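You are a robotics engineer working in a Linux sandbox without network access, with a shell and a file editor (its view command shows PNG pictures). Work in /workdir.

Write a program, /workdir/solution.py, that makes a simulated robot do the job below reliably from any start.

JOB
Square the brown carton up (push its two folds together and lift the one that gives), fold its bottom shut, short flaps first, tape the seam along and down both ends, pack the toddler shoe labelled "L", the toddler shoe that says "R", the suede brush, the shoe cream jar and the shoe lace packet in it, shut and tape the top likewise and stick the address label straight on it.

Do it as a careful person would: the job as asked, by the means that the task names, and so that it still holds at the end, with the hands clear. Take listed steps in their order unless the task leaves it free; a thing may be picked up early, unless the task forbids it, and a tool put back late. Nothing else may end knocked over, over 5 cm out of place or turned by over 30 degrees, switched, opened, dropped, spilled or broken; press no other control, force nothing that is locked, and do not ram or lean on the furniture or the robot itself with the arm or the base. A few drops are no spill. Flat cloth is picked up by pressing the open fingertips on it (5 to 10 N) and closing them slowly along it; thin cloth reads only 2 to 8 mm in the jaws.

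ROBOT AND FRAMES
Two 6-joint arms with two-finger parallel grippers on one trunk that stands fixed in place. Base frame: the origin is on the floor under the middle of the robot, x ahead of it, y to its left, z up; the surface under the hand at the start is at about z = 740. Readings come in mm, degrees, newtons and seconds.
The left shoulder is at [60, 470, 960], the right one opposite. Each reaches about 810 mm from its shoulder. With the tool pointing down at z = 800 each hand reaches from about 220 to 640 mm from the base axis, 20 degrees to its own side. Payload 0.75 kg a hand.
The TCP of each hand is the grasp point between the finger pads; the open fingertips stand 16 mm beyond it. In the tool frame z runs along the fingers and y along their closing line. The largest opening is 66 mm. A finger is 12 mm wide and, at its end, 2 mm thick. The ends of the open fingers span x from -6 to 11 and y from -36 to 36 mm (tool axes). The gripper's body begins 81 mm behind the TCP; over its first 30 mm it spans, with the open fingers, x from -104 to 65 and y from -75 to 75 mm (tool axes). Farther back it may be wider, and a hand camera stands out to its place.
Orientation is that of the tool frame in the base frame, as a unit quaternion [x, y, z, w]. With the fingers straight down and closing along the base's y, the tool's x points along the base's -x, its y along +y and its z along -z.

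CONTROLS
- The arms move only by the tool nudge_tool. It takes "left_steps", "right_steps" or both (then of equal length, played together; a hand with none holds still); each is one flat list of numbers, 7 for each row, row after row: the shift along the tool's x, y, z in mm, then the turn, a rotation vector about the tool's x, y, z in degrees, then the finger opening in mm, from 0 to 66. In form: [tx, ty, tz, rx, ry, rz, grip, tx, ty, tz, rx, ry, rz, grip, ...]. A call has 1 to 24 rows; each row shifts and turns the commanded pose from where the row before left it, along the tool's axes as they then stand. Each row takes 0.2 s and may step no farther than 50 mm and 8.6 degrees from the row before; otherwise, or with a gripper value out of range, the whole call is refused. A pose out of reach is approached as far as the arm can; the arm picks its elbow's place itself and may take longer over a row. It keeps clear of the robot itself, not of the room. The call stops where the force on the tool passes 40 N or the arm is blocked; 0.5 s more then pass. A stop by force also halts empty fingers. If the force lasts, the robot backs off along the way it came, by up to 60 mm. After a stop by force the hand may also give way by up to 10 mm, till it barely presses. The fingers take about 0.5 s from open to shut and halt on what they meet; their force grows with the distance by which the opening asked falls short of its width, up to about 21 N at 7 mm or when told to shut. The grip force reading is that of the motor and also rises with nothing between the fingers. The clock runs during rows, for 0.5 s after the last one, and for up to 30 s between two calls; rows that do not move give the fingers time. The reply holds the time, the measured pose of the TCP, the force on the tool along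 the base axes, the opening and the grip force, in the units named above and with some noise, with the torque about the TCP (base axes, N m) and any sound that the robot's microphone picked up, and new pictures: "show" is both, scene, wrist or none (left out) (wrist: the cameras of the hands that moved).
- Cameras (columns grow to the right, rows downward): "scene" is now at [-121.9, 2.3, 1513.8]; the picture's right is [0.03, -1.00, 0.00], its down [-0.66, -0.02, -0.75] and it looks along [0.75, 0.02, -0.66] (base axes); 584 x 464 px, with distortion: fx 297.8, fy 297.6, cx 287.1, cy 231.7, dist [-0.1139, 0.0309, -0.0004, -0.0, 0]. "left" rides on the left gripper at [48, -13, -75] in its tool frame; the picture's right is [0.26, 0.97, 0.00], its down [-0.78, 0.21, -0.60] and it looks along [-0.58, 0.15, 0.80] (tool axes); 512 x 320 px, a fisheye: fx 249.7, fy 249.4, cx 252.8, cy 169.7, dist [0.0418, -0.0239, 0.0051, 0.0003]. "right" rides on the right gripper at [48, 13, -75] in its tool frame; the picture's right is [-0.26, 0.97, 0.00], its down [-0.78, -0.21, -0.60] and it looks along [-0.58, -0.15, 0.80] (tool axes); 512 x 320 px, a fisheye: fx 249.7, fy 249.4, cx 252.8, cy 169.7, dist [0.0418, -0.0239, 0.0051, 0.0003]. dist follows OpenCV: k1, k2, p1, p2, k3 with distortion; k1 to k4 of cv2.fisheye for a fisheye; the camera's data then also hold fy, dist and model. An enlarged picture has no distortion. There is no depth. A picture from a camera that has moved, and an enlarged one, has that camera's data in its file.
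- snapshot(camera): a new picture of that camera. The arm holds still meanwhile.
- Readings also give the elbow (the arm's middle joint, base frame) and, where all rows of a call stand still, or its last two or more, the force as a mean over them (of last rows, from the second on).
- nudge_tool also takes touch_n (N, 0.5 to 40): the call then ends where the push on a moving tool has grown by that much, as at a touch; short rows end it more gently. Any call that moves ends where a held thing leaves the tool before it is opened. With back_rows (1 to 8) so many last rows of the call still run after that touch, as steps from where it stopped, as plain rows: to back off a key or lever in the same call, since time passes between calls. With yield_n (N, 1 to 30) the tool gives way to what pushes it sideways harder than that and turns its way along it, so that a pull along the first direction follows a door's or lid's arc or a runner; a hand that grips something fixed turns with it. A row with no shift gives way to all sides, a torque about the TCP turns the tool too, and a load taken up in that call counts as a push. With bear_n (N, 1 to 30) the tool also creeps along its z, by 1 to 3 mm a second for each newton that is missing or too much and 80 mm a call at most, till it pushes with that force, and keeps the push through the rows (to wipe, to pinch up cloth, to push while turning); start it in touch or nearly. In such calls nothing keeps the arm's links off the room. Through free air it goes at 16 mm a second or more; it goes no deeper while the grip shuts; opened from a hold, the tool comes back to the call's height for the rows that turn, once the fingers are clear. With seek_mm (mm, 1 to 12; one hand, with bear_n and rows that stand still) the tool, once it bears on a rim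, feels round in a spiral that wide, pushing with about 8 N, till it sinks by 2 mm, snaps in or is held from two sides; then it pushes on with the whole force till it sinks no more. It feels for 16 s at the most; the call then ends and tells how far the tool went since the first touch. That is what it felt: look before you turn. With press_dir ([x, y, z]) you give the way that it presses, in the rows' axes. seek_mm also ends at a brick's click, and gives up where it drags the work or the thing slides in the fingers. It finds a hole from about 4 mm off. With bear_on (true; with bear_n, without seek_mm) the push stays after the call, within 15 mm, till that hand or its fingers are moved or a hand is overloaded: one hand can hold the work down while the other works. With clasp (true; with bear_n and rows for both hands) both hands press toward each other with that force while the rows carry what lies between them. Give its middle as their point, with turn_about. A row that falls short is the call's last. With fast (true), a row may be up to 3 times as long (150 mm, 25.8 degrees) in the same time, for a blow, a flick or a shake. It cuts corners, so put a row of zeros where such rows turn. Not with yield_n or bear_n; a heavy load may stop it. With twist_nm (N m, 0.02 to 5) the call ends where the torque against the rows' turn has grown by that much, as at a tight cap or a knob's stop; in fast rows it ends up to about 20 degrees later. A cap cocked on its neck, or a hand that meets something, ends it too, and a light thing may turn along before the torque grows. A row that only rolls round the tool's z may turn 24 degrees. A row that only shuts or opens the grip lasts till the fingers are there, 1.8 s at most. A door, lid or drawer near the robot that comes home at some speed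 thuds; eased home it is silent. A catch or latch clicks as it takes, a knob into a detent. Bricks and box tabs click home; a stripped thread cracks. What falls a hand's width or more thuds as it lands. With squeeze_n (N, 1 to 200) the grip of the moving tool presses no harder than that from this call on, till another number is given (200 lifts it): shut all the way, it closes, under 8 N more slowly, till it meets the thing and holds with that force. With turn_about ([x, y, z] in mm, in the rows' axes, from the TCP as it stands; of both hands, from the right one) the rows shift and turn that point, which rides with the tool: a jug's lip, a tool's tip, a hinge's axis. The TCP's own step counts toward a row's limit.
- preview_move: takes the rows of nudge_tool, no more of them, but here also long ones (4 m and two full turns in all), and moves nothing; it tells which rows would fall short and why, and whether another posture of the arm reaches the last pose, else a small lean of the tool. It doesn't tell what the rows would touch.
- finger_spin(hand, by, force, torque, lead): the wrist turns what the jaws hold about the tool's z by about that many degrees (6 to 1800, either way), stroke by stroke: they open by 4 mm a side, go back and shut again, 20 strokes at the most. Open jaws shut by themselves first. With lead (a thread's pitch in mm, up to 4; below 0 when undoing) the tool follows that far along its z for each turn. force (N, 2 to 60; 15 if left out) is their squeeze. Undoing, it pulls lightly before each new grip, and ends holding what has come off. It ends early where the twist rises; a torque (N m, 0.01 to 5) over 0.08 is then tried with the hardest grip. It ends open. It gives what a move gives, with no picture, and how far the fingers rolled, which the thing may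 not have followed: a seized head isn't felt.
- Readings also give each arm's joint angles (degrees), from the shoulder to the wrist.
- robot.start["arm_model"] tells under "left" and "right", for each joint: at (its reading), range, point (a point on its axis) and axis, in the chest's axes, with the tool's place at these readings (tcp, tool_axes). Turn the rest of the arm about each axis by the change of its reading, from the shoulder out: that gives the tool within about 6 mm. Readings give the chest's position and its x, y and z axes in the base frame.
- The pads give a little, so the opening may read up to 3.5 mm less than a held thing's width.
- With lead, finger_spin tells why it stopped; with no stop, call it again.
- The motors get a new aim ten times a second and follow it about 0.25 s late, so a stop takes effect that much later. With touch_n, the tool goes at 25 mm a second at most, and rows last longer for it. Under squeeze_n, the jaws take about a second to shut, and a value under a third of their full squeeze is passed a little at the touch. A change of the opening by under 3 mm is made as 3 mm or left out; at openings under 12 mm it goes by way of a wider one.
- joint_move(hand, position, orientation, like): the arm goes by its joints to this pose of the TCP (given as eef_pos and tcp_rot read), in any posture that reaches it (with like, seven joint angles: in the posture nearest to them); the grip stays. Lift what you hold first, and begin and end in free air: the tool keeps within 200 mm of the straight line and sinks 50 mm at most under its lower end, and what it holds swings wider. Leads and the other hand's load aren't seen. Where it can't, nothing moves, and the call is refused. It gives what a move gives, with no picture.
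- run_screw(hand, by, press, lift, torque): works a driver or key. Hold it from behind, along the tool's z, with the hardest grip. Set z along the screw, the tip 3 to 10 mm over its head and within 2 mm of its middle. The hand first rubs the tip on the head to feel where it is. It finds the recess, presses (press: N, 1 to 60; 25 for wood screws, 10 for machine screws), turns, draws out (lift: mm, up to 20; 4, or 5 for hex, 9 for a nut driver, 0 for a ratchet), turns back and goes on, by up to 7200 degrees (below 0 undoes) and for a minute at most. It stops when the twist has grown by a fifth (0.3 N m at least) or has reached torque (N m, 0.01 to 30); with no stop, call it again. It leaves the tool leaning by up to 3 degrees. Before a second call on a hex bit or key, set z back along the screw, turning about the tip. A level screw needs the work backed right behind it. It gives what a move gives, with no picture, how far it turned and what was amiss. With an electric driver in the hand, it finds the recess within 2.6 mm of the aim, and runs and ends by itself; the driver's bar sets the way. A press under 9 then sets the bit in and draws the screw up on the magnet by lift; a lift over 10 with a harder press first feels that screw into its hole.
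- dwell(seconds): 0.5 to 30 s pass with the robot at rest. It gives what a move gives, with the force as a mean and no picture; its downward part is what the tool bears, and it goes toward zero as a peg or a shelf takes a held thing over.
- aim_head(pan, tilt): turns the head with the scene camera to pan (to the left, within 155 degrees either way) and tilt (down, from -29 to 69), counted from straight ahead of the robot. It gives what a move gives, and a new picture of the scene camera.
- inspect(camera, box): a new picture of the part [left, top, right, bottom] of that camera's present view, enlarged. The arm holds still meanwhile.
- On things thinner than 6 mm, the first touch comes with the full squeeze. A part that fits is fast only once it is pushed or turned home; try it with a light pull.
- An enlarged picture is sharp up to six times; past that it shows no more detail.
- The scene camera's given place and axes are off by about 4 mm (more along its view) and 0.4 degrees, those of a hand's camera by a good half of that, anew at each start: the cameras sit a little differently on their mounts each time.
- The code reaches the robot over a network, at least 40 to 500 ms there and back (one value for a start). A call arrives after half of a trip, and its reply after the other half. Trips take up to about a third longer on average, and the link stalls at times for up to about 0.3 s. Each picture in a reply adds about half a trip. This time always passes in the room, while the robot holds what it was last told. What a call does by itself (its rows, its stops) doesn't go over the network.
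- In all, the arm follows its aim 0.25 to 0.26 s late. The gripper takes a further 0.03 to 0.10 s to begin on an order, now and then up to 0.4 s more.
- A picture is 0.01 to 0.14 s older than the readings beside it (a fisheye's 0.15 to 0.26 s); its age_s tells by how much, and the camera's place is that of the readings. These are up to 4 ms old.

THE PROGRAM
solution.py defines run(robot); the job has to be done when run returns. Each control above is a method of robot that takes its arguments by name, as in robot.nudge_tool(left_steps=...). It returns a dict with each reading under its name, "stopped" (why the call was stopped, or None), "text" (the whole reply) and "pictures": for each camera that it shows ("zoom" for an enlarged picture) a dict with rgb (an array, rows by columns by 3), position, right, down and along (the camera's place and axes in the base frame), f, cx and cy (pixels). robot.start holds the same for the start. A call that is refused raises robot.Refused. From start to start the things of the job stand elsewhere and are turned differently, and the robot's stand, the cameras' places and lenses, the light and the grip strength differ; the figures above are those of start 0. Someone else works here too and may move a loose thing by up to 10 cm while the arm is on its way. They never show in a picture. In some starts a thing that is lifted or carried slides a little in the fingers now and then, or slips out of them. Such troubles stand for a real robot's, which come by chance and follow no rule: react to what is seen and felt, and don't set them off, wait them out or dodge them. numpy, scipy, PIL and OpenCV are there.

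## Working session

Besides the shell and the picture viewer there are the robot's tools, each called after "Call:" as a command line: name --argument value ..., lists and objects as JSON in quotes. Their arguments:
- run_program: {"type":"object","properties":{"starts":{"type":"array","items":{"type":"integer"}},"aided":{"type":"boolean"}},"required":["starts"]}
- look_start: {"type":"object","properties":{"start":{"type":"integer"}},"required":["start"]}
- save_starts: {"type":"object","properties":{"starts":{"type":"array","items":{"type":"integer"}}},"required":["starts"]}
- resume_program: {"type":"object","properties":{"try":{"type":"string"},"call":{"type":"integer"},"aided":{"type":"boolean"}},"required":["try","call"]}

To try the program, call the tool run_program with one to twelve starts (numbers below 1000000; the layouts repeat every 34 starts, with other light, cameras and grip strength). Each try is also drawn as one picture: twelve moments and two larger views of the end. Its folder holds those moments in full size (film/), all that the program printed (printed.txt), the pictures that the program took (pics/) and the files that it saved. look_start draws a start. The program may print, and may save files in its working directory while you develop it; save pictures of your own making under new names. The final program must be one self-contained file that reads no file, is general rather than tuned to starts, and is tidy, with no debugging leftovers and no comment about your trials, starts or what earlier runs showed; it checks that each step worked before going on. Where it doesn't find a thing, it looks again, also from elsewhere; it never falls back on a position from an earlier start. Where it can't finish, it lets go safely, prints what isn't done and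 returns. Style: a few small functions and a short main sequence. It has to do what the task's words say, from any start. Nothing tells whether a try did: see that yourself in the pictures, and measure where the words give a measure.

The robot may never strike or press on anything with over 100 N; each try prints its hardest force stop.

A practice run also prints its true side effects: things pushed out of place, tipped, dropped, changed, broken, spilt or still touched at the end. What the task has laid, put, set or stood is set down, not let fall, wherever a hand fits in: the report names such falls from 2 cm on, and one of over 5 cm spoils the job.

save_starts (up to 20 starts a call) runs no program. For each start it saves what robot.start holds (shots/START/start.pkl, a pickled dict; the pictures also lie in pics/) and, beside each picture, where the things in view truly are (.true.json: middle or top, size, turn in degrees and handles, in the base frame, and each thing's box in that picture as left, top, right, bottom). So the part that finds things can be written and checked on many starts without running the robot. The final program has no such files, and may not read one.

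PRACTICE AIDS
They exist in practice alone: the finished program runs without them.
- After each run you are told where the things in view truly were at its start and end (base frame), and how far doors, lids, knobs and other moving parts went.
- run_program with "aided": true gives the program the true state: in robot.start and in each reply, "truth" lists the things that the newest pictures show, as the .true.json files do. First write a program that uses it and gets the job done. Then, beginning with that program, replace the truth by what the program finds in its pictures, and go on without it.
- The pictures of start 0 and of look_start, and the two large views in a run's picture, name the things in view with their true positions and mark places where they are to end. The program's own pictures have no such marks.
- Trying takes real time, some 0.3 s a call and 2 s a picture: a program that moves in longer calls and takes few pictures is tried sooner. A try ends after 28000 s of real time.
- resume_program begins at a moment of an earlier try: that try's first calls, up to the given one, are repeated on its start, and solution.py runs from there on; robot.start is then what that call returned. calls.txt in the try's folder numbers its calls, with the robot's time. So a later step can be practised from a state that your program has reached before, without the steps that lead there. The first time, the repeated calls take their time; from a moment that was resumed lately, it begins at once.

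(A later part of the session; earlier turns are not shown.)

```bash
cd /workdir && cat src/a_kin.py src/b_rig.py
```

```text
"""Squares a flat carton up, shuts and tapes its bottom, packs it, shuts and tapes its top and labels it.

Lengths are in mm and angles in degrees; a pose is a 4 x 4 matrix in the base frame.
"""
from contextlib import contextmanager, suppress
from copy import copy
from functools import cache
from itertools import dropwhile, product

import cv2
import numpy as np
from scipy.ndimage import map_coordinates
from scipy.spatial.transform import Rotation


class Trouble(Exception):
    """A step did not go as it should."""


def expect(holds, otherwise):
    if not holds:
        raise Trouble(otherwise)


@contextmanager
def or_else(undo):
    """Undoes a step that meets trouble, as far as that can be done."""
    try:
        yield
    except Trouble:
        for _ in range(3):
            with suppress(Trouble):
                undo()
                break
        raise


# ---------------------------------------------------------------- geometry

TABLE = 740.0
AHEAD, LEFT, UP = np.eye(3)


def vec(*a):
    return np.array(a, float)


def size(v):
    return float(np.linalg.norm(v))


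def sin(degrees):
    return np.sin(np.radians(degrees))


def cos(degrees):
    return np.cos(np.radians(degrees))


def wrap(degrees, period=360):
    return (degrees + period / 2) % period - period / 2


def bearing(v):
    return np.degrees(np.arctan2(v[1], v[0]))


def from_rotvec(v):
    return cv2.Rodrigues(np.radians(np.asarray(v, float)))[0]


def rotvec(m):
    return Rotation.from_matrix(m).as_rotvec(degrees=True)


def pose(p=(0, 0, 0), r=None):
    t = np.eye(4)
    t[:3, 3] = p
    if r is not None:
        t[:3, :3] = r
    return t


def move_by(x=0, y=0, z=0):
    return pose((x, y, z))


def turn(axis, degrees):
    return pose(r=from_rotvec(axis * degrees))


def spot(x, y, yaw, height=0):
    return pose((x, y, TABLE + height)) @ turn(UP, yaw)


def yaw_of(t):
    return bearing(t[:3, 0])


def inv(t):
    return pose(-t[:3, :3].T @ t[:3, 3], t[:3, :3].T)


def at(t, p):
    return np.asarray(p, float) @ t[:3, :3].T + t[:3, 3]


def shifted(t, d):
    return pose(t[:3, 3] + d, t[:3, :3])


def raised(t, d):
    return shifted(t, UP * d)


def back(t, d):
    return t @ move_by(z=-d)


def gap(a, b):
    return size(a[:3, 3] - b[:3, 3])


def twist(a, b):
    return rotvec(a[:3, :3].T @ b[:3, :3])


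def blend(a, b, s):
    return pose(a[:3, 3] + s * (b[:3, 3] - a[:3, 3]), a[:3, :3] @ from_rotvec(s * twist(a, b)))


def densely(poses, n=3):
    return [blend(a, b, s) for a, b in zip(poses, poses[1:]) for s in np.arange(n) / n] + [poses[-1]]


def point(tip, az, el, roll=0):
    """The TCP pose with the fingertips at tip, pointing to azimuth az and el below the level.

    At roll 0 the fingers close level and the hand camera is underneath."""
    return back(pose(tip) @ turn(UP, az) @ turn(LEFT, el + 90) @ turn(UP, roll), 16)


def box(frame, low, high):
    low, high = vec(*low), vec(*high)
    return frame @ pose((low + high) / 2), abs(high - low) / 2


def shell(low, high, step=28):
    """Points on the faces of a box."""
    grid = [np.linspace(a, b, 2 + int(abs(b - a) / step)) for a, b in zip(low, high)]
    points = np.array(list(product(*grid)))
    return points[((points == low) | (points == high)).any(1)]


def distance(points, boxes):
    """The least distance of any of the points from any of the boxes, below zero inside one."""
    frames, halves = map(np.array, zip(*boxes))
    d = np.abs((points - frames[:, None, :3, 3]) @ frames[:, :3, :3]) - halves[:, None]
    return float((np.linalg.norm(np.maximum(d, 0), axis=2) + np.minimum(d.max(2), 0)).min())


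# ---------------------------------------------------------------- the arms' build

SIDE = {'left': 1, 'right': -1}
UPPER, FORE, HAND, BEND = 305.9, 300.0, 200.0, 11.31
LIMITS = np.array([[-175, -104, 2, -175, -105, -175], [175, 70, 178, 175, 126, 175]], float)
GRIPPER = [((-22, -75, -108), (22, 75, -81)), ((20, -26, -100), (65, 26, -70)), ((-105, -23, -150), (-20, 23, -98)),
           ((-30, -32, -225), (30, 32, -108))]
GRIPPER_POINTS = np.vstack([shell(*part) for part in GRIPPER])
STAND = box(pose(), (-300, -620, 800), (195, 620, 833))
FIXTURES = [STAND, box(pose(), (-300, -2000, 600), (2000, 2000, TABLE)), box(pose(), (-280, -60, 800), (-90, 60, 1600))]


def finger_points(side, width):
    return np.vstack([np.linspace((6 * x, side * (width / 2 + 2 * y), 16), (22 * x, side * (width / 2 + 28 * y), -65), 6)
                      for x in (-1, 1) for y in (0, 1)])


@cache
def hand_points(width):
    return np.vstack([GRIPPER_POINTS, finger_points(1, width), finger_points(-1, width)])


def shoulder(side):
    return vec(60, 470 * side, 960)


def arm_frames(side, q):
    """The frames after each joint, and the TCP last."""
    links = [pose(shoulder(side)), pose(), move_by(UPPER * sin(BEND), 0, UPPER * cos(BEND)), pose(), move_by(z=FORE), pose()]
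    frames, t = [], pose()
    for link, axis, angle in zip(links, (-side * UP, LEFT, LEFT, -side * UP, LEFT, -side * UP), q):
        t = t @ link @ turn(axis, angle)
        frames.append(t)
    return frames + [t @ move_by(z=HAND)]


def torques(side, frames, where, force):
    """What a force at that place in the tool frame does to each joint, in N m."""
    hinges = [-side * f[:3, 2] if i in (0, 3, 5) else f[:3, 1] for i, f in enumerate(frames[:6])]
    return (hinges * np.cross([at(frames[6], where) - f[:3, 3] for f in frames[:6]], force)).sum(1) / 1000


def arm_boxes(side, q, width=66):
    f = arm_frames(side, q)
    fingers = [((-12, -width / 2 - 12, -25), (12, width / 2 + 12, 16)), ((-22, -width / 2 - 28, -81), (22, width / 2 + 28, -25))]
    return [box(f[0], (-110, -80, -130), (80, 80, 40)), box(f[1], (-30, -35, 0), (85, 35, 320)),
            box(f[2], (-35, -45, -30), (35, 45, FORE))] + [box(f[6], *part) for part in GRIPPER + fingers]


def postures(side, t):
    """The joint angles (elbow up, wrist either way) that give the TCP pose t."""
    w = t[:3, 3] - HAND * t[:3, 2] - shoulder(side)
    d = size(w)
    if not 100 < d < UPPER + FORE - 0.5:
        return []
    q1 = -side * bearing(w)
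    q2 = bearing((w[2], size(w[:2]))) - np.degrees(np.arccos((UPPER ** 2 + d * d - FORE ** 2) / (2 * UPPER * d))) - BEND
    q3 = BEND + np.degrees(np.arccos((d * d - UPPER ** 2 - FORE ** 2) / (2 * UPPER * FORE)))
    m = (turn(UP, -side * q1) @ turn(LEFT, q2 + q3)).T @ t
    q5 = np.degrees(np.arccos(np.clip(m[2, 2], -1, 1)))
    return [vec(q1, q2, q3, -side * bearing(s * m[:2, 2]), s * q5, -side * bearing((-s * m[2, 0], s * m[2, 1]))) for s in (1, -1)]


def nearest(qs, near):
    return min((near + wrap(q - near) for q in qs), key=lambda q: np.abs(q - near).sum())


def joint_room(q):
    return float(np.min(np.minimum(q - LIMITS[0], LIMITS[1] - q)))


def tracks(side, path):
    """For each wrist posture: the least room to a limit or a singular posture along the path, and its joint angles."""
    choices = [postures(side, t) for t in path]
    found = []
    for track in np.unwrap(choices, axis=0, period=360).transpose(1, 0, 2) if all(choices) else []:
        jump = np.abs(np.diff(track, axis=0, prepend=track[:1])).max()
        found.append((min(joint_room(track), track[:, 2].min() - 35, np.abs(track[:, 4]).min() - 5, 90 - jump), track))
    return found


def room(side, path):
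    return max((r for r, _ in tracks(side, path)), default=-99)


# ---------------------------------------------------------------- moving the arms

class Arm:
    """One arm: what it reads, what it was told, and how its true pose differs from the reading."""

    def __init__(self, hand, reply):
        self.hand, self.side = hand, SIDE[hand]
        self.zero, self.shift, self.mount = np.zeros(6), np.zeros(3), pose()
        self.drag, self.trim = np.zeros(6), np.zeros(6)
        self.grip, self.burden, self.cargo = 66.0, np.zeros(4), np.zeros((0, 3))
        self.read(reply)
        self.rebase()

    def read(self, reply):
        self.raw = pose(reply[self.hand + '_eef_pos'], Rotation.from_quat(reply[self.hand + '_tcp_rot']).as_matrix())
        self.joints = np.delete(reply[self.hand + '_joint angles'], 2)
        self.width = reply[self.hand + '_gripper_width']

    def rebase(self):
        self.sent, self.aim, self.q = self.raw, self.tcp, self.joints.copy()

    def error(self, q):
        """What turns a pose as read at the joint angles q into the true one."""
        return shifted(arm_frames(self.side, q + self.zero)[-1], self.shift) @ inv(arm_frames(self.side, q)[-1])

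    @property
    def tcp(self):
        return self.error(self.joints) @ self.raw

    def solve(self, t):
        qs = [q - self.zero for q in postures(self.side, shifted(t, -self.shift))]
        if not qs or joint_room(nearest(qs, self.q)) < 0:
            raise Trouble(f'a place is out of reach of the {self.hand} arm')
        return nearest(qs, self.q)

    def whirls(self, t):
        """Whether the step to t turns a joint too far for one row, as it does near a straight wrist."""
        return np.abs(self.solve(t) - self.q).max() > 16 and gap(self.aim, t) + size(twist(self.aim, t)) > 0.5

    def lead(self, t):
        """The pose to ask for so that the soft joints, with their friction and load, come to rest at t."""
        q = self.solve(t)
        self.drag = np.clip(self.drag + (q - self.q) / 0.4, -1, 1)
        self.trim = self.trim * np.exp(-np.abs(q - self.q).max() / 15)
        self.q, self.aim = q, t
        f = arm_frames(self.side, q)
        held = torques(self.side, f, self.burden[:3], -UP * self.burden[3])
        load = held[1] + sum(m * size(f[i][:2, 3] - f[0][:2, 3]) for i, m in ((2, 0.0085), (4, 0.0060), (6, 0.0045)))
        friction = vec(0.13, 0.58 + 0.09 * load, 0.42 + 0.15 * held[2], 0.05, 0.3, 0.15)
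        sag = vec(0, 0.28 + 0.18 * load, 0.25, 0, 0.05, 0) + held * vec(0, 0.06, 0.25, 1.2, 1.1, 5.5)
        return arm_frames(self.side, q - sag + friction * self.drag + self.trim)[-1]

    def pushing(self, t, force, where=(0, 0, 16)):
        """The pose to aim at so that the hand, held up at t, pushes with that force."""
        q = self.solve(t) + self.zero
        give = torques(self.side, arm_frames(self.side, q), where, force) * vec(0.3, 0.15, 0.2, 0.8, 0.6, 3.5)
        return shifted(arm_frames(self.side, q + give)[-1], self.shift)

    def rows_to(self, goal, n):
        rows = []
        for k in range(n, 0, -1):
            step = blend(self.sent, goal, 1 / k)
            rows.append([*(inv(self.sent) @ step)[:3, 3], *twist(self.sent, step), self.grip])
            self.sent = step
        return np.round(rows, 4).tolist()

    def clearance(self, q, blocks):
        f = arm_frames(self.side, q + self.zero)
        hand = at(f[6], np.vstack([hand_points(self.grip), self.cargo]))
        forearm = np.linspace(f[2][:3, 3], f[4][:3, 3], 7)
        return min(distance(hand, blocks + arm_boxes(self.side, q)[:2]), distance(forearm, blocks) - 45)


def route(arm, goal, blocks):
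    """Joint angles to pass through, in straight lines of joint space, so that the arm keeps clear of the blocks."""
    reach = vec(9, 9, 7, 3, 4, 2)
    span = lambda a, b: size((a - b) * reach)
    ends = [(q, arm.clearance(q, blocks) - 4) for q in (arm.joints, goal)]

    def free(a, b):
        way = np.linspace(a, b, 2 + int(span(a, b) / 25))
        way = np.random.default_rng(0).permutation(way)
        return all(arm.clearance(q, blocks) > min(35, *(c + 0.12 * span(q, e) for e, c in ends)) for q in way)

    if free(arm.joints, goal):
        return [goal]
    rng, trees = np.random.default_rng(1), ([[arm.joints]], [[goal]])
    for n in range(600):
        via = arm.joints + rng.uniform() * (goal - arm.joints) + rng.normal(0, 60 + n, 6) / reach
        via = np.clip(via, LIMITS[0] + vec(12, 12, 43, 12, 12, 12), LIMITS[1] - vec(12, 12, 40, 12, 12, 12))
        ways = [min(tree, key=lambda way: span(way[-1], via)) + [via] for tree in trees]
        joined = [free(*way[-2:]) for way in ways]
        if all(joined):
            return ways[0][1:] + ways[1][-2::-1]
        for tree, way, ok in zip(trees, ways, joined):
            tree += [way] * ok
    raise Trouble(f'the {arm.hand} arm finds no free way')


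class Rig:
    """The robot, with what is known of the things on the table."""

    def __init__(self, robot):
        self.robot = robot
        self.arms = {hand: Arm(hand, robot.start) for hand in SIDE}
        self.left, self.right = self.arms.values()
        self.head_mount, self.overview, self.heard = pose(), None, ''
        self.blocks, self.places, self.packed = {}, {}, []
        self.carton = self.leaflet = self.work = self.gun_home = self.hold = self.holder = self.labelling = None
        self.fails = 0

    @contextmanager
    def without(self, name):
        """Leaves that thing out of what is in the way."""
        kept = self.blocks.pop(name, [])
        try:
            yield
        finally:
            self.blocks.setdefault(name, kept)

    def call(self, control, **args):
        try:
            reply = getattr(self.robot, control)(**args)
        except self.robot.Refused as refusal:
            raise Trouble(f'{control} was refused: {refusal}')
        if 'left_eef_pos' in reply:
            for arm in self.arms.values():
                arm.read(reply)
        self.heard += str(reply.get('heard') or '')
        if reply.get('stopped'):
            for arm in self.arms.values():
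                arm.rebase()
            raise Trouble(reply['stopped'])
        return reply

    def move(self, speed=150, spin=40, grip=None, rest=0, **paths):
        """Leads one hand or both through poses; grip is one opening or one for each hand."""
        paths = {self.arms[hand]: [p] if isinstance(p, np.ndarray) else p for hand, p in paths.items()}
        for arm in paths if grip is not None else []:
            arm.grip = grip[arm.hand] if isinstance(grip, dict) else grip
        steps = [[arm.aim for arm in paths]]
        for k in range(max(map(len, paths.values()))):
            legs = [(a, p[min(k, len(p) - 1)]) for a, p in zip(steps[-1], paths.values())]
            n = 1 + int(max(max(gap(a, b) / min(speed / 5, 35), size(twist(a, b)) / min(spin / 5, 6.5)) for a, b in legs) - 1e-6)
            steps += [[blend(a, b, (i + 1) / n) for a, b in legs] for i in range(n)]
        rows, steps = {arm.hand + '_steps': [] for arm in paths}, steps[1:] + steps[-1:] * rest
        try:
            while steps:
                if any(arm.whirls(t) for arm, t in zip(paths, steps[0])):
                    steps.insert(0, [blend(arm.aim, t, 0.5) for arm, t in zip(paths, steps[0])])
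                    continue
                goals = {arm: arm.lead(t) for arm, t in zip(paths, steps.pop(0))}
                n = 1 + int(max(max(gap(arm.sent, t) / 48, size(twist(arm.sent, t)) / 8.4) for arm, t in goals.items()))
                for arm, t in goals.items():
                    rows[arm.hand + '_steps'] += arm.rows_to(t, n)
        except Trouble:
            for arm in paths:
                self.swing(arm.hand, arm.joints)
            raise
        for k in range(0, len(next(iter(rows.values()))), 24):
            self.call('nudge_tool', **{name: sum(r[k:k + 24], []) for name, r in rows.items()})

    def settle(self, *hands, tries=2):
        """Takes out what is left between aim and pose in free air."""
        for _ in range(tries):
            off = [arm for arm in map(self.arms.get, hands) if gap(arm.tcp, arm.aim) > 1.5]
            for arm in off:
                arm.trim = arm.trim + np.clip(0.9 * (arm.q - arm.solve(arm.tcp)), -2, 2)
            if off:
                self.move(rest=1, **{arm.hand: arm.aim for arm in off})

    def jaws(self, hand, width):
        self.move(grip=width, rest=2, **{hand: self.arms[hand].aim})
        return self.arms[hand].width

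    def swing(self, hand, q):
        arm = self.arms[hand]
        arm.q, arm.trim, arm.drag = q, np.zeros(6), np.sign(np.round(q - arm.joints))
        arm.sent = arm.lead(shifted(arm_frames(arm.side, q + arm.zero)[-1], arm.shift))
        self.call('joint_move', hand=hand, position=arm.sent[:3, 3].tolist(), like=np.insert(q, 2, 0).tolist(),
                  orientation=Rotation.from_matrix(arm.sent[:3, :3]).as_quat().tolist())

    def obstacles(self, hand):
        other = self.right if hand == 'left' else self.left
        return FIXTURES + sum(self.blocks.values(), []) + arm_boxes(other.side, other.joints + other.zero, other.width)

    def go(self, hand, path, grip=None):
        """Takes the hand round all that is known to the start of the path, in the posture that suits the whole path."""
        arm = self.arms[hand]
        found = [(r, track[0] - arm.zero, track) for r, track in tracks(arm.side, [shifted(t, -arm.shift) for t in path])]
        if not found:
            raise Trouble(f'a place is out of reach of the {hand} arm')
        _, goal, _ = min(found, key=lambda f: np.abs(f[1] - arm.joints).max() + np.abs(f[2][:, 3]).mean() + 30 * max(0, 12 - f[0]))
        start = arm.joints
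        for via in route(arm, goal, self.obstacles(hand)):
            for q in straight_parts(arm.side, start, via):
                self.swing(hand, q)
            start = via
        if grip is not None:
            arm.grip = grip

    def park(self, *hands):
        for hand in hands:
            self.go(hand, [point((300, 490 * SIDE[hand], 1060), 0, 80)])

    def snap(self, hand):
        arm = self.arms[hand]
        view = View(self.call('nudge_tool', show='wrist', **{hand + '_steps': [0] * 6 + [arm.grip]})['pictures'][hand])
        view.pose = arm.error(arm.joints) @ view.given @ arm.mount
        hide_fingers(view, arm.side, arm.width)
        return view

    def zoom(self, centre, half):
        """The scene camera's view of what lies within half of centre."""
        high, wide = self.overview.rgb.shape[:2]
        reach = min(half * self.overview.f[1] / size(centre - self.overview.pose[:3, 3]), high / 2 - 1) * vec(wide / high, 1)
        middle = np.clip(self.overview.project(centre)[0], reach, (wide, high) - reach)
        view = View(self.call('inspect', camera='scene', box=[int(v) for v in (*middle - reach, *middle + reach)])['pictures']['zoom'])
        view.pose = view.given @ self.head_mount
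        for arm in self.arms.values():
            for frame, half in arm_boxes(arm.side, arm.joints + arm.zero, arm.width):
                view.hide(at(frame, shell(-half - 4, half + 4, 999)))
        return view


def straight_parts(side, a, b):
    """Splits a joint move till the tool keeps near the straight line of each part, as joint_move demands."""
    way = np.array([arm_frames(side, q)[-1][:3, 3] for q in np.linspace(a, b, 7)])
    if np.linalg.norm(way - np.linspace(way[0], way[-1], 7), axis=1).max() < 150 and way[:, 2].min() > way[[0, -1], 2].min() - 30:
        return [b]
    return straight_parts(side, a, (a + b) / 2) + straight_parts(side, (a + b) / 2, b)
```

```bash
cd /workdir && cat src/g_fold.py src/j_plan.py
```

```text
# ---------------------------------------------------------------- squaring the carton and standing it up

def both(poses):
    return {hand: poses(side) for hand, side in SIDE.items()}


def on_flat(flat, side, h):
    tip = at(flat, (0, 180 * side - 85, 11 + h))
    return point(tip, bearing(tip - shoulder(side)), 80)


def slide_flat(rig, flat, goal):
    """Draws the flat carton over the table under two fingertips."""
    way = densely([flat, goal], 2 + int(gap(flat, goal) / 30))
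    for hand, side in SIDE.items():
        rig.go(hand, [on_flat(flat, side, 70)] + [on_flat(f, side, 0) for f in way], grip=0)
    unmoved(rig)
    rig.move(**both(lambda s: on_flat(flat, s, 15)))
    rig.settle(*SIDE)
    rig.move(speed=45, rest=1, **{hand: [arm.pushing(on_flat(f, arm.side, 0), -5 * UP) for f in way] for hand, arm in rig.arms.items()})
    rig.move(**both(lambda s: on_flat(goal, s, 90)))


def at_left_fold(flat, a, out=0):
    """The left fingertips against the fold, and then up the wall and leaning back as it is raised by a."""
    share = np.interp(a, (44, 84), (0, 1))
    return flat @ point((-10, 121 + out - 30 * share * cos(a) + 2 * share, 30 * share), -90, 66 - 18 * share, -90)


def at_right_fold(flat, a, out=0):
    """The open right hand with its lower fingertip on the fold, the wall raised by a."""
    tip = (-10, -118 - 170 * cos(a) - 5.5 * sin(a) - out, max(168 * sin(a) - 4, 9.5))
    return flat @ point(tip, 90 - 40 * sin(a), 74 - 19 * sin(a), 90 - 40 * sin(a)) @ move_by(y=30)


def on_tube(flat, h=0):
    return flat @ point((0, 20, 177 + h), -60, 64)


def lift_fold(rig, flat, force):
    """Pushes the two folds together and lifts the right one; the right hand ends astride the corner, pressing the tube down.

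    The left fingertips stand on the table, for the carton only gives if they meet its lower layer."""
    left, right, inward, flat = rig.left, rig.right, flat[:3, 1], flat @ move_by(y=4)
    angles = [0, 0, 4, 8, 12, 16] + list(range(24, 89, 8)) + [90]
    rig.go('left', [raised(at_left_fold(flat, 0), 80)] + [at_left_fold(flat, a) for a in angles], grip=0)
    rig.go('right', [raised(at_right_fold(flat, 0, 13), 80)] + [at_right_fold(flat, a) for a in angles], grip=60)
    unmoved(rig)
    rig.move(left=raised(at_left_fold(flat, 0), 15), right=raised(at_right_fold(flat, 0, 13), 15))
    rig.settle(*SIDE)
    rig.move(left=raised(at_left_fold(flat, 0), -3), right=at_right_fold(flat, 0, 13), speed=35, rest=1)
    table = left.tcp[2, 3] - left.aim[2, 3] - 3.5
    rig.settle('right')
    squeeze = inward * np.interp(angles, (10, 24, 48), (force, 7, 1.5))[:, None] * (np.arange(len(angles)) > 0)[:, None]
    stop = [left.pushing(raised(at_left_fold(flat, a), table), -f) for a, f in zip(angles, squeeze)]
    arc = [right.pushing(at_right_fold(flat, a), f) for a, f in zip(angles, squeeze)]
    apart = lambda: size(at(left.tcp, (0, 0, 16)) - at(right.tcp, (0, -30, 16)))
    rig.move(left=stop[:2], right=arc[:2], speed=25)
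    flat_span = apart()
    rig.move(left=stop[2:8], right=arc[2:8], speed=35)
    if apart() > flat_span - 4.5:
        rig.move(left=stop[7::-1], right=arc[7::-1] + [at_right_fold(flat, 0, 13)], speed=50)
        raise Trouble('the folds do not give')
    rig.move(left=stop[8:], right=arc[8:], speed=70)
    astride = raised(at_right_fold(flat, 90), -8)
    rig.move(right=[astride, right.pushing(astride, -12 * UP, (0, 30, 16))], speed=30, rest=1)
    rig.move(left=[at_left_fold(flat, 90, 20), raised(at_left_fold(flat, 90, 70), 120)])


def take_over(rig, flat):
    """The left hand presses the tube down and frees the right one."""
    rig.go('left', [on_tube(flat, 70), on_tube(flat)], grip=0)
    rig.move(left=on_tube(flat, 14))
    rig.settle('left')
    rig.move(left=rig.left.pushing(on_tube(flat), -16 * UP), speed=30, rest=1)
    rig.move(right=[raised(at_right_fold(flat, 90, 12), 10), raised(at_right_fold(flat, 90, 110), 40)], speed=80)


def lying_short(flat, side):
    """The way of a fingertip that folds a short bottom flap of the lying tube."""
    def finger(a):
        tip = on_flap(90 * side, a, np.interp(a, (30, 105), (66, 60)), side * np.interp(a, (15, 85), (-10, 25)), 6)
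        return flat @ point(at(LYING, tip), -side * np.interp(a, (0, 105), (80, 56)), np.interp(a, (15, 85), (28, 17)), -30 * side)
    return [shifted(finger(-15), flat[:3, 1] * 40 * side + UP * 50)] + [finger(a) for a in range(-15, 106, 10)]


def fold_lying(rig, flat, hand):
    way = lying_short(flat, SIDE[hand])
    rig.go(hand, way, grip=0)
    rig.move(**{hand: way[1]})
    rig.settle(hand)
    rig.move(speed=55, rest=8, **{hand: way[2:]})
    rig.move(**{hand: [way[8], way[4], way[2], shifted(way[2], flat[:3, 1] * 60 * SIDE[hand] + UP * 140)]})


PINCH = point((86.75, -20, 95), -90, 65)


def raising(flat, goal):
    """The carton's poses from lying to standing on its top flaps, a little over the goal."""
    way = []
    for s in np.linspace(0, 1, 13):
        tipped = blend(flat, goal, s ** 1.5) @ turn(LEFT, -90 * max(0, 1 - 1.2 * s))
        lowest = at(tipped, shell((-88.5, -123, -ON_FLAPS), (88.5, 123, 0), 999))[:, 2].min()
        way.append(raised(tipped, TABLE + min(200 * s, 20) - lowest))
    return way


def before_flap(flat):
    pinch = flat @ LYING @ PINCH
    return [raised(back(pinch, 72), 70), raised(back(pinch, 72), 5), raised(back(pinch, 58), 5)]


def stand_up(rig, flat, goal):
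    """Pinches the upper long flap and stands the tube on its top flaps, bottom up."""
    way = [t @ PINCH for t in raising(flat, goal)]
    rig.park('right')
    rig.go('left', before_flap(flat) + way, grip=40)
    unmoved(rig)
    rig.move(left=before_flap(flat))
    rig.settle('left')
    rig.move(left=way[0])
    rig.settle('left')
    expect(1 < rig.jaws('left', 0) < 8, 'the long flap is not in the fingers')
    rig.move(left=way[1:], speed=100)
    rig.settle('left')
    rig.move(left=raised(goal, -4) @ PINCH, speed=40, rest=2)
    rig.jaws('left', 30)
    rig.move(left=[back(rig.left.aim, 80), shifted(back(rig.left.aim, 80), vec(0, 150, 30))])


# ---------------------------------------------------------------- shutting the flaps that point up

def on_short(work, side, a):
    """The right fingertip on the far short flap, the left one on the near flap."""
    tip = on_flap(NEAR if side > 0 else FAR, a, np.interp(a, (60, 120), (66, 58)), -40 * side)
    lean = (-60, np.interp(a, (35, 110), (45, 58)), -90) if side > 0 else (-10, np.interp(a, (35, 110), (56, 68)))
    return work @ point(tip, *lean)


def sink_shorts(rig, work, start):
    """Folds both short flaps at once, so that the carton stays put, and well past level, so that they spring back less."""
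    angles = np.linspace(start - 18, 124, 14)
    for hand, side in SIDE.items():
        rig.go(hand, [raised(back(on_short(work, side, angles[0]), 30), 20)] + [on_short(work, side, a) for a in angles], grip=0)
    unmoved(rig)
    rig.move(**both(lambda s: on_short(work, s, angles[0])))
    rig.settle(*SIDE)
    rig.move(speed=50, rest=15, **both(lambda s: [on_short(work, s, a) for a in angles]))
    rig.move(speed=90, **both(lambda s: [back(on_short(work, s, 100), 25), back(on_short(work, s, 60), 60)]))
    rig.move(**both(lambda s: shifted(rig.arms['left' if s > 0 else 'right'].aim, 110 * s * work[:3, 0] + 20 * UP)))


def wedge(work, s, h, lean=0):
    return work @ move_by(-15, s, 47 + h) @ turn(AHEAD, -lean) @ point((0, 0, 0), 180, 75)


def on_long_edge(work, side, a, press=14):
    """A finger's flank on the edge of a long flap."""
    tip = on_flap(90 - 90 * side, a, 86.4, 82 if side < 0 else 45, 2) + UP * (8 - press)
    lean = (25, np.interp(a, (15, 55, 95), (10, 24, 40))) if side < 0 else (190, np.interp(a, (15, 90), (10, 22)), 180)
    return back(work @ point(tip, *lean), -20)


def fold_right_long(rig, work):
    """The left hand's open fingers hold both short flaps down till the right long flap is over them."""
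    edge = lambda a, press=14: on_long_edge(work, -1, a, press)
    way = [wedge(work, 90, 150, 30), wedge(work, 10, 60, 14), wedge(work, 0, 15)]
    rig.go('right', [raised(back(edge(0), 90), 50), edge(0, -15)] + [edge(a) for a in range(0, 96, 10)], grip=0)
    rig.go('left', way + [wedge(work, 0, -35)], grip=66)
    unmoved(rig)
    rig.move(left=way)
    rig.settle('left')
    rig.move(left=wedge(work, 0, -34), speed=35)
    rig.move(right=edge(0, -15))
    rig.settle('right')
    rig.move(right=[edge(a) for a in (0, 5, 10, 15, 22, 30, 38, 45)], speed=35)
    rig.jaws('left', 20)
    rig.move(left=way[::-1] + [shifted(way[0], work[:3, 0] * 200)])
    rig.move(right=[edge(a) for a in range(55, 96, 10)], speed=45, rest=5)
    rig.move(right=[edge(70, -10), edge(50, -30), edge(50, -55)])


def fold_left_long(rig, work):
    """Folds the left long flap down beside the right one; the left hand stays on both."""
    hold = lambda a, h=0: work @ point(on_flap(180, a, 58, 45) + UP * h, 25, 45)
    edge = lambda a, press=14: on_long_edge(work, 1, a, press)
    rig.go('left', [raised(back(edge(0), 90), 50), edge(0, -15)] + [edge(a) for a in range(0, 91, 10)], grip=0)
    rig.go('right', [hold(40, 45), hold(90, -10)], grip=0)
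    unmoved(rig)
    rig.move(left=edge(0, -15), right=hold(40, 15))
    rig.settle(*SIDE)
    rig.move(right=[hold(a) for a in range(40, 91, 10)] + [hold(90, -10)], speed=45)
    rig.move(left=[edge(a) for a in (0, 5, 10, 15, 22, 30, 38, 45, 60, 75, 90)], speed=35, rest=1)
    away = back(raised(rig.right.aim, 40), 60)
    rig.move(right=[away, shifted(away, vec(-20, -120, 20))])


def turned(work, goal, a):
    """The line between the two hands, on the way of turning the carton over."""
    middle = blend(work, pose((*goal[:2, 3], work[2, 3]), goal[:3, :3]), np.interp(a, (20, 140), (0, 1)))
    return raised(middle, np.interp(a, (0, 12, 40, 140, 168, 180), (0, 45, 72, 72, 30, -9)) - 28)


def clasp(line, side, a=0, out=0):
    """A hand against a long wall, the left one rolled by a."""
    if side < 0:
        return line @ point((-88.5 - out, 0, 12), 0, 28)
    return line @ turn(AHEAD, a) @ point((88.5 + out, 0, 0), 180, np.interp(a, (0, 90, 180), (17, 0, -13)), 180)


def carry(rig, way):
    """Clasps the carton between the open left hand and the right fingertips, and takes it along the way: (line, roll)."""
    hands = lambda n, out, h=0: both(lambda s: raised(clasp(way[n][0], s, way[n][1], out), h))
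    for hand, side in SIDE.items():
        path = [hands(0, 50, 130)[hand], hands(0, 25)[hand]] + [clasp(line, side, a) for line, a in way]
        rig.go(hand, path, grip=66 * (side > 0))
    unmoved(rig)
    rig.move(**hands(0, 20))
    rig.settle(*SIDE)
    rig.move(speed=25, rest=1, **hands(0, -12))
    rig.move(speed=70, spin=30, **both(lambda s: [clasp(line, s, a, -12) for line, a in way[1:-1]]))
    rig.move(speed=30, rest=1, **hands(-1, -12))
    rig.move(speed=40, **hands(-1, 25, 4))
    rig.move(**hands(-1, 60, 180))


def turning(work, goal):
    """The left hand rolls the carton over, against the right fingertips as a pivot."""
    way = [(turned(work, goal, a), a) for a in (0, 4, 8, 12, *range(20, 165, 10), 168, 174, 180)]
    return way + [(raised(way[-1][0], -20), 180)]


def moving(work, goal):
    way = [raised(t, 16) for t in densely([work, goal], 2 + int(gap(work, goal) / 25))]
    return [(raised(t, -5), 0) for t in [work] + way + [raised(goal, -6)]]


# ---------------------------------------------------------------- where to work

def clear_of_things(rig, points):
    return distance(points, sum(rig.blocks.values(), [STAND]))


def ease(rig, hand, path, width=0, hold=pose(), cargo=(), least=0):
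    """The least room that this way of the hand, or of the cargo it holds, has to joint limits (degrees) and to things (mm)."""
    points = np.vstack([at(hold, hand_points(width)), np.reshape(cargo, (-1, 3))])
    return min(room(SIDE[hand], [t @ hold for t in path]), clear_of_things(rig, np.vstack([at(t, points) for t in path])) - least)


def shutting_eases(rig, work):
    """The room for each of the tightest moves that shut, tape and pack the carton where it stands."""
    yield clear_of_things(rig, corners(panels(work, flaps(), flaps(-8, -8, -8, -8)), 25)) - 12
    for keys in (NEAR_CORNER + NEAR_END + CUT, [OVER_FAR_END] + FAR_END + FAR_CORNER + [(0, 0, 12)]):
        yield ease(rig, 'right', [gun_at(work, *key) for key in keys], 22, on_gun(), GUN_POINTS, -4)
    for hand, side in SIDE.items():
        yield ease(rig, hand, [on_short(work, side, a) for a in (30, 70, 124)])
        yield ease(rig, hand, [on_long_edge(work, side, a) for a in (0, 45, 90)])
    yield ease(rig, 'left', [wedge(work, 10, 60, 14), wedge(work, 0, -35)], 66)
    if work[2, 3] < TABLE + ON_FLAPS - 1:
        yield room(1, lowering(work, 'shoe', *slot('shoe', []), 0)) + 2


def turning_eases(rig, high, low):
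    for hand, side in SIDE.items():
        way = [raised(clasp(turned(high, low, a), side, a, 25 * (a % 180 == 0)), -20 * (a == 180)) for a in range(0, 181, 20)]
        yield ease(rig, hand, way, 66 * (side > 0), least=-8 * (side > 0))
    yield from shutting_eases(rig, low)


def lying_eases(rig, flat, work):
    """The room for each of the moves that square the flat carton and stand it up at the place."""
    yield clear_of_things(rig, corners([flat_box(flat), box(flat, (-137, -124, 0), (137, 124, 177))], 25)) - 5
    yield ease(rig, 'left', [at_left_fold(flat, a, 7) for a in (0, 64, 90)], least=-6)
    yield ease(rig, 'right', [at_right_fold(flat, a, 9 * (a == 0)) for a in range(0, 89, 22)], 60, least=-2)
    for hand, side in SIDE.items():
        yield ease(rig, hand, lying_short(flat, side)[::3] + lying_short(flat, side)[-1:], least=-5)
    yield ease(rig, 'left', [on_tube(flat)])
    yield ease(rig, 'left', before_flap(flat), 40)
    yield ease(rig, 'left', raising(flat, work), 0, PINCH, shell((-88, -123, -137), (88, 123, 0), 45))


def best_place(places, eases):
    """The place whose least ease, less its cost, is greatest; places are (cost, pose)."""
    best, top = None, -np.inf
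    for cost, place in sorted(places, key=lambda p: p[0]):
        merit = 15 - cost
        for value in eases(place) if merit > top else ():
            merit = min(merit, value - cost)
            if merit <= top:
                break
        if merit > top:
            best, top = place, merit
    return best


def choose_work_place(rig, height, usual, eases):
    places = [(abs(x - usual[0]) / 15 + abs(y - usual[1]) / 30 + abs(yaw - 62) / 3, spot(x, y, yaw, height))
              for x, y, yaw in product(range(345, 416, 10), range(-55, 126, 15), range(46, 71, 4))]
    with rig.without('carton'):
        return best_place(places, eases)


def choose_flat_place(rig, flat, work):
    """Where to square the carton: where it lies if there is room enough."""
    places = [(0, flat)] + [(9 + abs(x - 400) / 40 + abs(dy) / 30 + abs(yaw - yaw_of(flat)) / 10, spot(x, flat[1, 3] + dy, yaw))
                            for x, dy, yaw in product(range(370, 491, 15), range(-60, 41, 10), range(-10, 21, 5))]
    with rig.without('carton'):
        return best_place(places, lambda place: lying_eases(rig, place, work))
```

```bash
cd /workdir && cat src/f_carton.py src/f_track.py src/c_view.py
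```

```text
# ---------------------------------------------------------------- the carton

LYING = move_by(z=88.5) @ turn(LEFT, -90)
ON_FLAPS, UPRIGHT, LID = 137, 52, 54
FAR, NEAR = 270, 90


def hinge(wall, angle):
    """The frame of an upper flap, x out of its outer face and z along it; a wall is named by the way it faces."""
    return turn(UP, wall) @ pose((120, 0, 47) if wall % 180 else (85, 0, 50.5)) @ turn(LEFT, -angle)


def on_flap(wall, angle, up, along=0, off=5):
    return at(hinge(wall, angle), (off, along, up))


def panels(frame, upper, lower, shear=0):
    """Each wall with its two flaps, as boxes; the frame is the carton's middle, with x across the seam and y along it."""
    parts = []
    for wall, high, low in zip((0, 90, 180, 270), upper, lower):
        out, half, length = (120, 85, 82.5) if wall % 180 else (85, 120, 86.4)
        pivot = move_by(y=120 * sin(wall))
        side = frame @ (pivot @ turn(UP, shear) @ inv(pivot) if wall % 180 else move_by(y=85 * sin(shear) * cos(wall)))
        parts.append(box(side @ turn(UP, wall), (out, -half - 2, -50.5), (out + 3.5, half + 2, 50.5)))
        for flap in (hinge(wall, high), turn(UP, wall) @ turn(AHEAD, 180) @ turn(UP, -wall) @ hinge(wall, low)):
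            parts.append(box(side @ flap, (0, 2.8 - half, 0), (3.5, half - 2.8, length)))
    return parts


def corners(boxes, step=999):
    return np.vstack([at(frame, shell(-half, half, step)) for frame, half in boxes])


def flaps(right=0, near=0, left=0, far=0):
    return vec(left, near, right, far)


SHUT, LOOSE = flaps(90, 90, 90, 90), flaps(47, 85, 47, 85)


def cardness(view):
    return cv2.GaussianBlur(view.colour((18, 52), 0.18, 0.1, 0.2), (0, 0), 0.8)


def covered(eye, points, boxes, beyond=-5):
    """Which of the points, carried that far along their rays, lie behind one of the boxes."""
    frames, halves = map(np.array, zip(*boxes))
    start = ((eye - frames[:, None, :3, 3]) @ frames[:, :3, :3])
    far = np.linalg.norm(points - eye, axis=1)
    ray = ((points - eye) / far[:, None]) @ frames[:, :3, :3] + 1e-9
    ends = np.sort([(s * (halves[:, None] - 0.3) - start) / ray for s in (1, -1)], axis=0)
    return ((ends[0].max(2) < ends[1].min(2)) & (ends[0].max(2) < far + beyond)).any(0)


def free_edges(view, boxes, depth):
    """The points in sight on the panels' outlines that have nothing within depth behind them, those beside them, and their panels."""
    outlines = [silhouette(view, corners([part]), 10) for part in boxes]
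    on, out, along = (np.vstack(part) for part in zip(*((on, *outer) for on, outer in outlines)))
    owner, eye = np.repeat(range(len(boxes)), [len(on) for on, _ in outlines]), view.pose[:3, 3]
    across = np.cross(along - on, on - eye)
    across *= np.sign((across * (out - on)).sum(1, keepdims=True)) / np.linalg.norm(across, axis=1, keepdims=True)
    free = ~covered(eye, on, boxes) & ~covered(eye, on + 4 * across, boxes, depth) & np.isfinite(view.sample(view.hidden * 1.0, view.project(on)))
    return on[free], (out[free], along[free]), owner[free]


class Carton:
    """Where the squared carton is on the table, which way up, and how its walls and flaps stand."""

    def __init__(self, place, attitude, upper, lower):
        self.place, self.attitude, self.upper, self.lower = place, attitude, upper, lower
        self.shear, self.bend = -1.0, np.zeros(4)

    @property
    def frame(self):
        return self.place @ self.attitude

    def boxes(self, z=np.zeros(8)):
        frame = self.place @ move_by(*z[:2] * 20) @ turn(UP, z[2] * 8) @ self.attitude
        return panels(frame, self.upper + self.bend + 3 * z[4:], self.lower, self.shear + 3 * z[3])

    def solid(self):
        """Its panels and the room between them, with a margin."""
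        return self.boxes() + [box(self.frame, (-94, -129, -54 - 86 * cos(max(self.lower))), (94, 129, 54 + 86 * cos(max(self.upper))))]

    def match(self, view, image, reach, depth):
        """Moves it so that its free edges lie on those of the image, and gives the share of them that do."""
        boxes = self.boxes()
        on, outer, owner = free_edges(view, boxes, depth)
        own = np.einsum('nij,nj->ni', np.array([inv(frame) for frame, _ in boxes])[owner], np.c_[on, np.ones(len(on))])
        edges = find_edges(view, image, on, outer, reach, 0.1, either=depth < 99)
        residual = lambda z: misfit(view, np.einsum('nij,nj->ni', np.array([f for f, _ in self.boxes(z)])[owner, :3], own), edges)
        scale = view.f[0] / gap(view.pose, self.frame)
        z = improve(residual, np.zeros(8), scale * reach / 1.5, rounds=2)
        share = (np.abs(residual(z)) < 2.5 * scale).sum() / max(len(on), 40)
        self.place = self.place @ move_by(*z[:2] * 20) @ turn(UP, z[2] * 8)
        self.shear, self.bend = self.shear + 3 * z[3], self.bend + 3 * z[4:]
        return share

    def find(self, view, reach):
        """Fits it to the view, within reach of where it was, and notes how well its edges agree: 1 at best."""
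        brown, self.bend = cardness(view), np.zeros(4)
        light = np.log(cv2.GaussianBlur(view.rgb[..., 0] + np.float32(25), (0, 0), 1)) + brown / 2
        x, y = self.place[:2, 3]
        shape = [at(inv(self.place), corners([part])) for part in self.boxes()]
        turns = yaw_of(self.place) + np.arange(-reach // 12, reach // 12 + 1) * 3
        self.place = likely_places(view, brown, shape, (x - reach, x + reach, y - reach, y + reach), turns, 5)[0][1]
        for reach in (16, 12, 8):
            self.match(view, brown, reach, 999)
        inner = [self.match(view, light, reach, 12) for reach in (8, 5, 3, 2)][-1]
        self.agreement = (inner + Carton.match(copy(self), view, brown, 4, 999)) / 2
        return self


# ---------------------------------------------------------------- keeping track of what is where

WANTED = {'left': ('shoe', 'other shoe', 'brush', 'jar', 'packet'), 'right': ('gun', 'label')}
AREAS = {'left': (250, 850, 0, 650), 'right': (280, 720, -650, -80)}
LOOKOUTS = (470, 470), (560, 250), (680, 420), (340, 300), (620, 100)
SURE = {'shoe': 0.25, 'brush': 0.38, 'packet': 0.25, 'jar': 0.3, 'gun': 0.13, 'label': 0.35}


def kind_of(name):
    return name.split()[-1]


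def note(rig, name, place=None):
    """Keeps where a thing lies; without a place, forgets it."""
    rig.places.pop(name, None), rig.blocks.pop(name, None)
    if place is not None:
        rig.places[name] = place
        rig.blocks[name] = (gun_boxes(raised(place, GUN_HIGH)) if name == 'gun' else
                            [box(place, (-57, -52, 0), (90, 52, 78))] if name == 'label' else [thing_box(kind_of(name), place)])


def sightings(rig, view, kind, window):
    """The poses of things of that kind on the table; what is in the carton or drawn on the leaflet does not count."""
    view.hide(corners(rig.carton.boxes()))
    view.hide(at(rig.leaflet, shell((10, -205, 10), (60, 205, 290), 999)))
    return [place for sure, place in find(view, kind, window) if sure > SURE[kind]]


def take_stock(rig, view, names, window):
    """Notes each thing seen under the name of the nearest one known."""
    for kind in dict.fromkeys(map(kind_of, names)):
        free = [name for name in names if kind_of(name) == kind]
        for place in sightings(rig, view, kind, window)[:len(free)]:
            name = min(free, key=lambda name: gap(rig.places[name], place) if name in rig.places else 40)
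            free.remove(name)
            note(rig, name, place)


def viewpoint(side, target, far):
    """A pose with room to spare from which the hand's camera sees the target."""
    views = (looking(side, target, far, 0, el, roll) for el in (70, 55, 40) for roll in (140, 90, 0))
    return max(views, key=lambda t: min(room(side, [t]), 12))


def look_round(rig, hand):
    """Looks for the things on that side with the scene camera, and for those still missing with the hand's camera."""
    side, window = SIDE[hand], AREAS[hand]
    names = [name for name in WANTED[hand] if name not in rig.packed]
    missing = lambda: [name for name in names if name not in rig.places]
    take_stock(rig, rig.zoom(vec(np.mean(window[:2]), np.mean(window[2:]), TABLE + 30), 300), names, window)
    for x, y in LOOKOUTS:
        if missing():
            with suppress(Trouble):
                rig.go(hand, [viewpoint(side, vec(x, y * side, TABLE), 340)])
                take_stock(rig, rig.snap(hand), names, window)
    expect(not missing(), f'not to be found: {", ".join(missing())}')


def look_closely(rig, hand, name):
    """The pose of a thing as the hand's camera sees it, which has to be about where it was."""
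    was = rig.places[name]
    x, y = was[:2, 3]
    place = min(sightings(rig, rig.snap(hand), kind_of(name), (x - 120, x + 120, y - 120, y + 120)), key=lambda t: gap(t, was), default=None)
    note(rig, name, place)
    expect(place is not None and gap(place, was) < 35, f'the {name} is not where it was')
    return place


def look_at(rig, hand, name):
    """Takes the hand's camera to a thing, after looking round for it if need be, and gives its pose."""
    if name not in rig.places:
        look_round(rig, hand)
    middle = at(rig.places[name], np.vstack(SHAPES[kind_of(name)]).mean(0))
    rig.go(hand, [viewpoint(SIDE[hand], middle, 250 if name == 'gun' else 200)], grip=66)
    return look_closely(rig, hand, name)


def note_carton(rig, carton):
    rig.carton, rig.blocks['carton'] = carton, carton.solid()
    return carton


def look_at_carton(rig, reach=120):
    carton = copy(rig.carton).find(rig.zoom(rig.carton.frame[:3, 3], 270), reach)
    expect(carton.agreement > 0.4, 'the carton is not to be seen as it should be')
    return note_carton(rig, carton)


def unmoved(rig):
    """Checks, with the hands on their way, that the carton has stayed where it was."""
    now = copy(rig.carton).find(rig.zoom(rig.carton.frame[:3, 3], 270), 120)
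    if now.agreement > 0.5 and gap(now.frame, rig.carton.frame) > 15:
        note_carton(rig, now)
        raise Trouble('the carton has been moved')


def confirm(rig, expected, otherwise):
    """Checks that the carton has gone from its last state to the expected one."""
    view = rig.zoom(expected.frame[:3, 3], 250)
    before = copy(rig.carton).find(view, 60)
    done = expected.find(view, 60).agreement > max(before.agreement - 0.04, 0.4)
    if done or before.agreement > 0.4:
        note_carton(rig, expected if done else before)
    expect(done, otherwise)


def confirm_flaps(rig, upper, otherwise):
    expected = copy(rig.carton)
    expected.upper = upper
    confirm(rig, expected, otherwise)


# ---------------------------------------------------------------- pictures

class View:
    """A picture with its camera's model."""

    def __init__(self, picture):
        self.rgb = np.ascontiguousarray(picture['rgb'])
        self.f, self.c = vec(picture['f'], picture.get('fy', picture['f'])), vec(picture['cx'], picture['cy'])
        self.fisheye, self.dist = picture.get('model') == 'fisheye', vec(*picture.get('dist', np.zeros(5)))
        axes = Rotation.from_matrix(np.c_[picture['right'], picture['down'], picture['along']]).as_matrix()
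        self.pose = self.given = pose(picture['position'], axes)
        self.hidden = np.zeros(self.rgb.shape[:2], np.uint8)

    def hide(self, points):
        """Marks what lies behind the hull of these points as not seen."""
        points = points[at(inv(self.pose), points)[:, 2] > 5]
        if len(points) > 2:
            cv2.fillConvexPoly(self.hidden, cv2.convexHull(self.project(points).clip(-9999, 9999).astype(np.int32)), 1)

    def sample(self, image, pixels):
        """The image's values at these pixels; NaN where it shows nothing of the scene."""
        u, v = np.moveaxis(pixels, -1, 0)
        seen = map_coordinates(self.hidden, [v, u], order=0, cval=1) == 0
        return np.where(seen, map_coordinates(image, [v, u], order=1), np.nan)

    def project(self, points):
        p, k = at(inv(self.pose), np.atleast_2d(points)), self.dist
        if self.fisheye:
            r = np.hypot(p[:, 0], p[:, 1]) + 1e-9
            a = np.arctan2(r, p[:, 2])
            xy = p[:, :2] * (a * np.polyval([*k[3::-1], 1], np.minimum(a, 1.5) ** 2) / r)[:, None]
        else:
            x, y = (p[:, :2] / np.maximum(p[:, 2:], 1e-3)).T
            r2 = np.minimum(x * x + y * y, 4)
            g = np.polyval([k[4], k[1], k[0], 1], r2)
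            xy = np.c_[x * g + 2 * k[2] * x * y + k[3] * (r2 + 2 * x * x), y * g + k[2] * (r2 + 2 * y * y) + 2 * k[3] * x * y]
        return xy * self.f + self.c

    def flat(self, image, frame, xs, ys):
        """An image of this view as it falls on the xy plane of frame: rows follow xs and columns ys."""
        gx, gy = np.meshgrid(xs, ys, indexing='ij')
        u, v = self.project(at(frame, np.c_[gx.ravel(), gy.ravel(), np.zeros(gx.size)])).astype(np.float32).T
        return cv2.remap(image, u.reshape(gx.shape), v.reshape(gx.shape), cv2.INTER_LINEAR)

    def colour(self, hues, saturation, value, ramp=1e-3):
        """Where the hue (-60 to 300) lies in that range and saturation and value (0 to 1) are at least those."""
        h, s, v = cv2.split(cv2.cvtColor(cv2.GaussianBlur(self.rgb, (0, 0), 0.7).astype(np.float32) / 255, cv2.COLOR_RGB2HSV))
        h = (h + 60) % 360 - 60
        return np.clip((s - saturation) / ramp, 0, 1) * ((h >= hues[0]) & (h <= hues[1]) & (v >= value))


def likely_places(view, image, shape, window, yaws, step=4):
    """Poses within the window (x from, to, y from, to) where the image fills the shape's outline and not a ring round it, best first."""
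    body = np.vstack(shape)
    level = move_by(z=TABLE + (body[:, 2].min() + body[:, 2].max()) / 2)
    eye = at(inv(level), view.pose[:3, 3]) - (np.mean(window[:2]), np.mean(window[2:]), 0)
    far = np.linalg.norm(body[:, :2], axis=1).max()
    ring = max(3, int(far / 7 / step))
    n = int((far + np.ptp(body[:, 2])) / step) + ring
    xs, ys = (np.arange(low - n * step, high + n * step, step) for low, high in (window[:2], window[2:]))
    plan = view.flat(np.where(view.hidden, 0, image - 0.2).astype(np.float32), level, xs, ys)
    found = []
    for yaw in yaws:
        inside = np.zeros((2 * n + 1, 2 * n + 1), np.float32)
        for part in shape:
            rays = at(inv(level) @ spot(0, 0, yaw), part) - eye
            shadow = eye - rays * eye[2] / rays[:, 2:]
            cv2.fillConvexPoly(inside, cv2.convexHull((16 * (shadow[:, 1::-1] / step + n)).astype(np.int32)), 1, shift=4)
        round_it = cv2.dilate(inside, None, iterations=ring) - inside
        score = cv2.matchTemplate(plan, inside / inside.sum() - round_it / round_it.sum(), cv2.TM_CCORR)
        for _ in range(4):
            i, j = np.unravel_index(score.argmax(), score.shape)
            found.append((float(score[i, j]), spot(xs[i + n], ys[j + n], yaw)))
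            cv2.circle(score, (int(j), int(i)), int(far / step), -1, -1)
    places = []
    for score, t in sorted(found, key=lambda f: -f[0]):
        if all(gap(t, other) > 0.7 * far for _, other in places):
            places.append((score, t))
    return places


def find_edges(view, image, points, outer, reach, least, either=False):
    """Searches from the points toward the outer points and back, within reach mm, for where the image falls off most, or changes either way.

    Gives the pixels found, the directions across the edge, and which of the points have an edge."""
    pixels = view.project(points)
    across = view.project(outer[0]) - pixels
    along = view.project(outer[1]) - pixels
    normal = along[:, ::-1] * (1, -1) / np.linalg.norm(along, axis=1, keepdims=True)
    normal *= np.sign((normal * across).sum(1, keepdims=True))
    reach = np.maximum(reach * view.f[0] / np.linalg.norm(points - view.pose[:3, 3], axis=1), 1.5)[:, None]
    s = np.arange(-reach.max() - 2, reach.max() + 2.1, 0.5)
    profile = view.sample(image, pixels[:, None] + s[:, None] * normal[:, None])
    s, fall = s[2:-2], np.nan_to_num(profile[:, :-4] - profile[:, 4:])
    fall = abs(fall) if either else fall
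    peak = (fall * np.clip(1 - 0.5 * (s / reach) ** 2, 0, None) * (abs(s) <= reach)).argmax(1)
    best = fall[np.arange(len(peak)), peak]
    weight = np.clip(fall - 0.6 * best[:, None], 0, None) * (abs(s - s[peak][:, None]) < 2.2) + 1e-9
    return pixels + normal * ((weight * s).sum(1) / weight.sum(1))[:, None], normal, best > least


def misfit(view, points, edges):
    pixels, normal, found = edges
    return ((view.project(points) - pixels) * normal).sum(1)[found]


def improve(residual, z, noise, rounds=3):
    """Robust least squares from z on, for parameters that are scaled to be about 0 +- 1 beforehand."""
    for _ in range(rounds):
        r = residual(z)
        slope = np.array([(residual(z + 0.01 * d) - r) / 0.01 for d in np.eye(len(z))]).reshape(len(z), -1)
        weighted = slope / (noise ** 2 + 2 * r ** 2)
        z = z - np.linalg.solve(weighted @ slope.T + np.eye(len(z)), weighted @ r + z)
    return z
```

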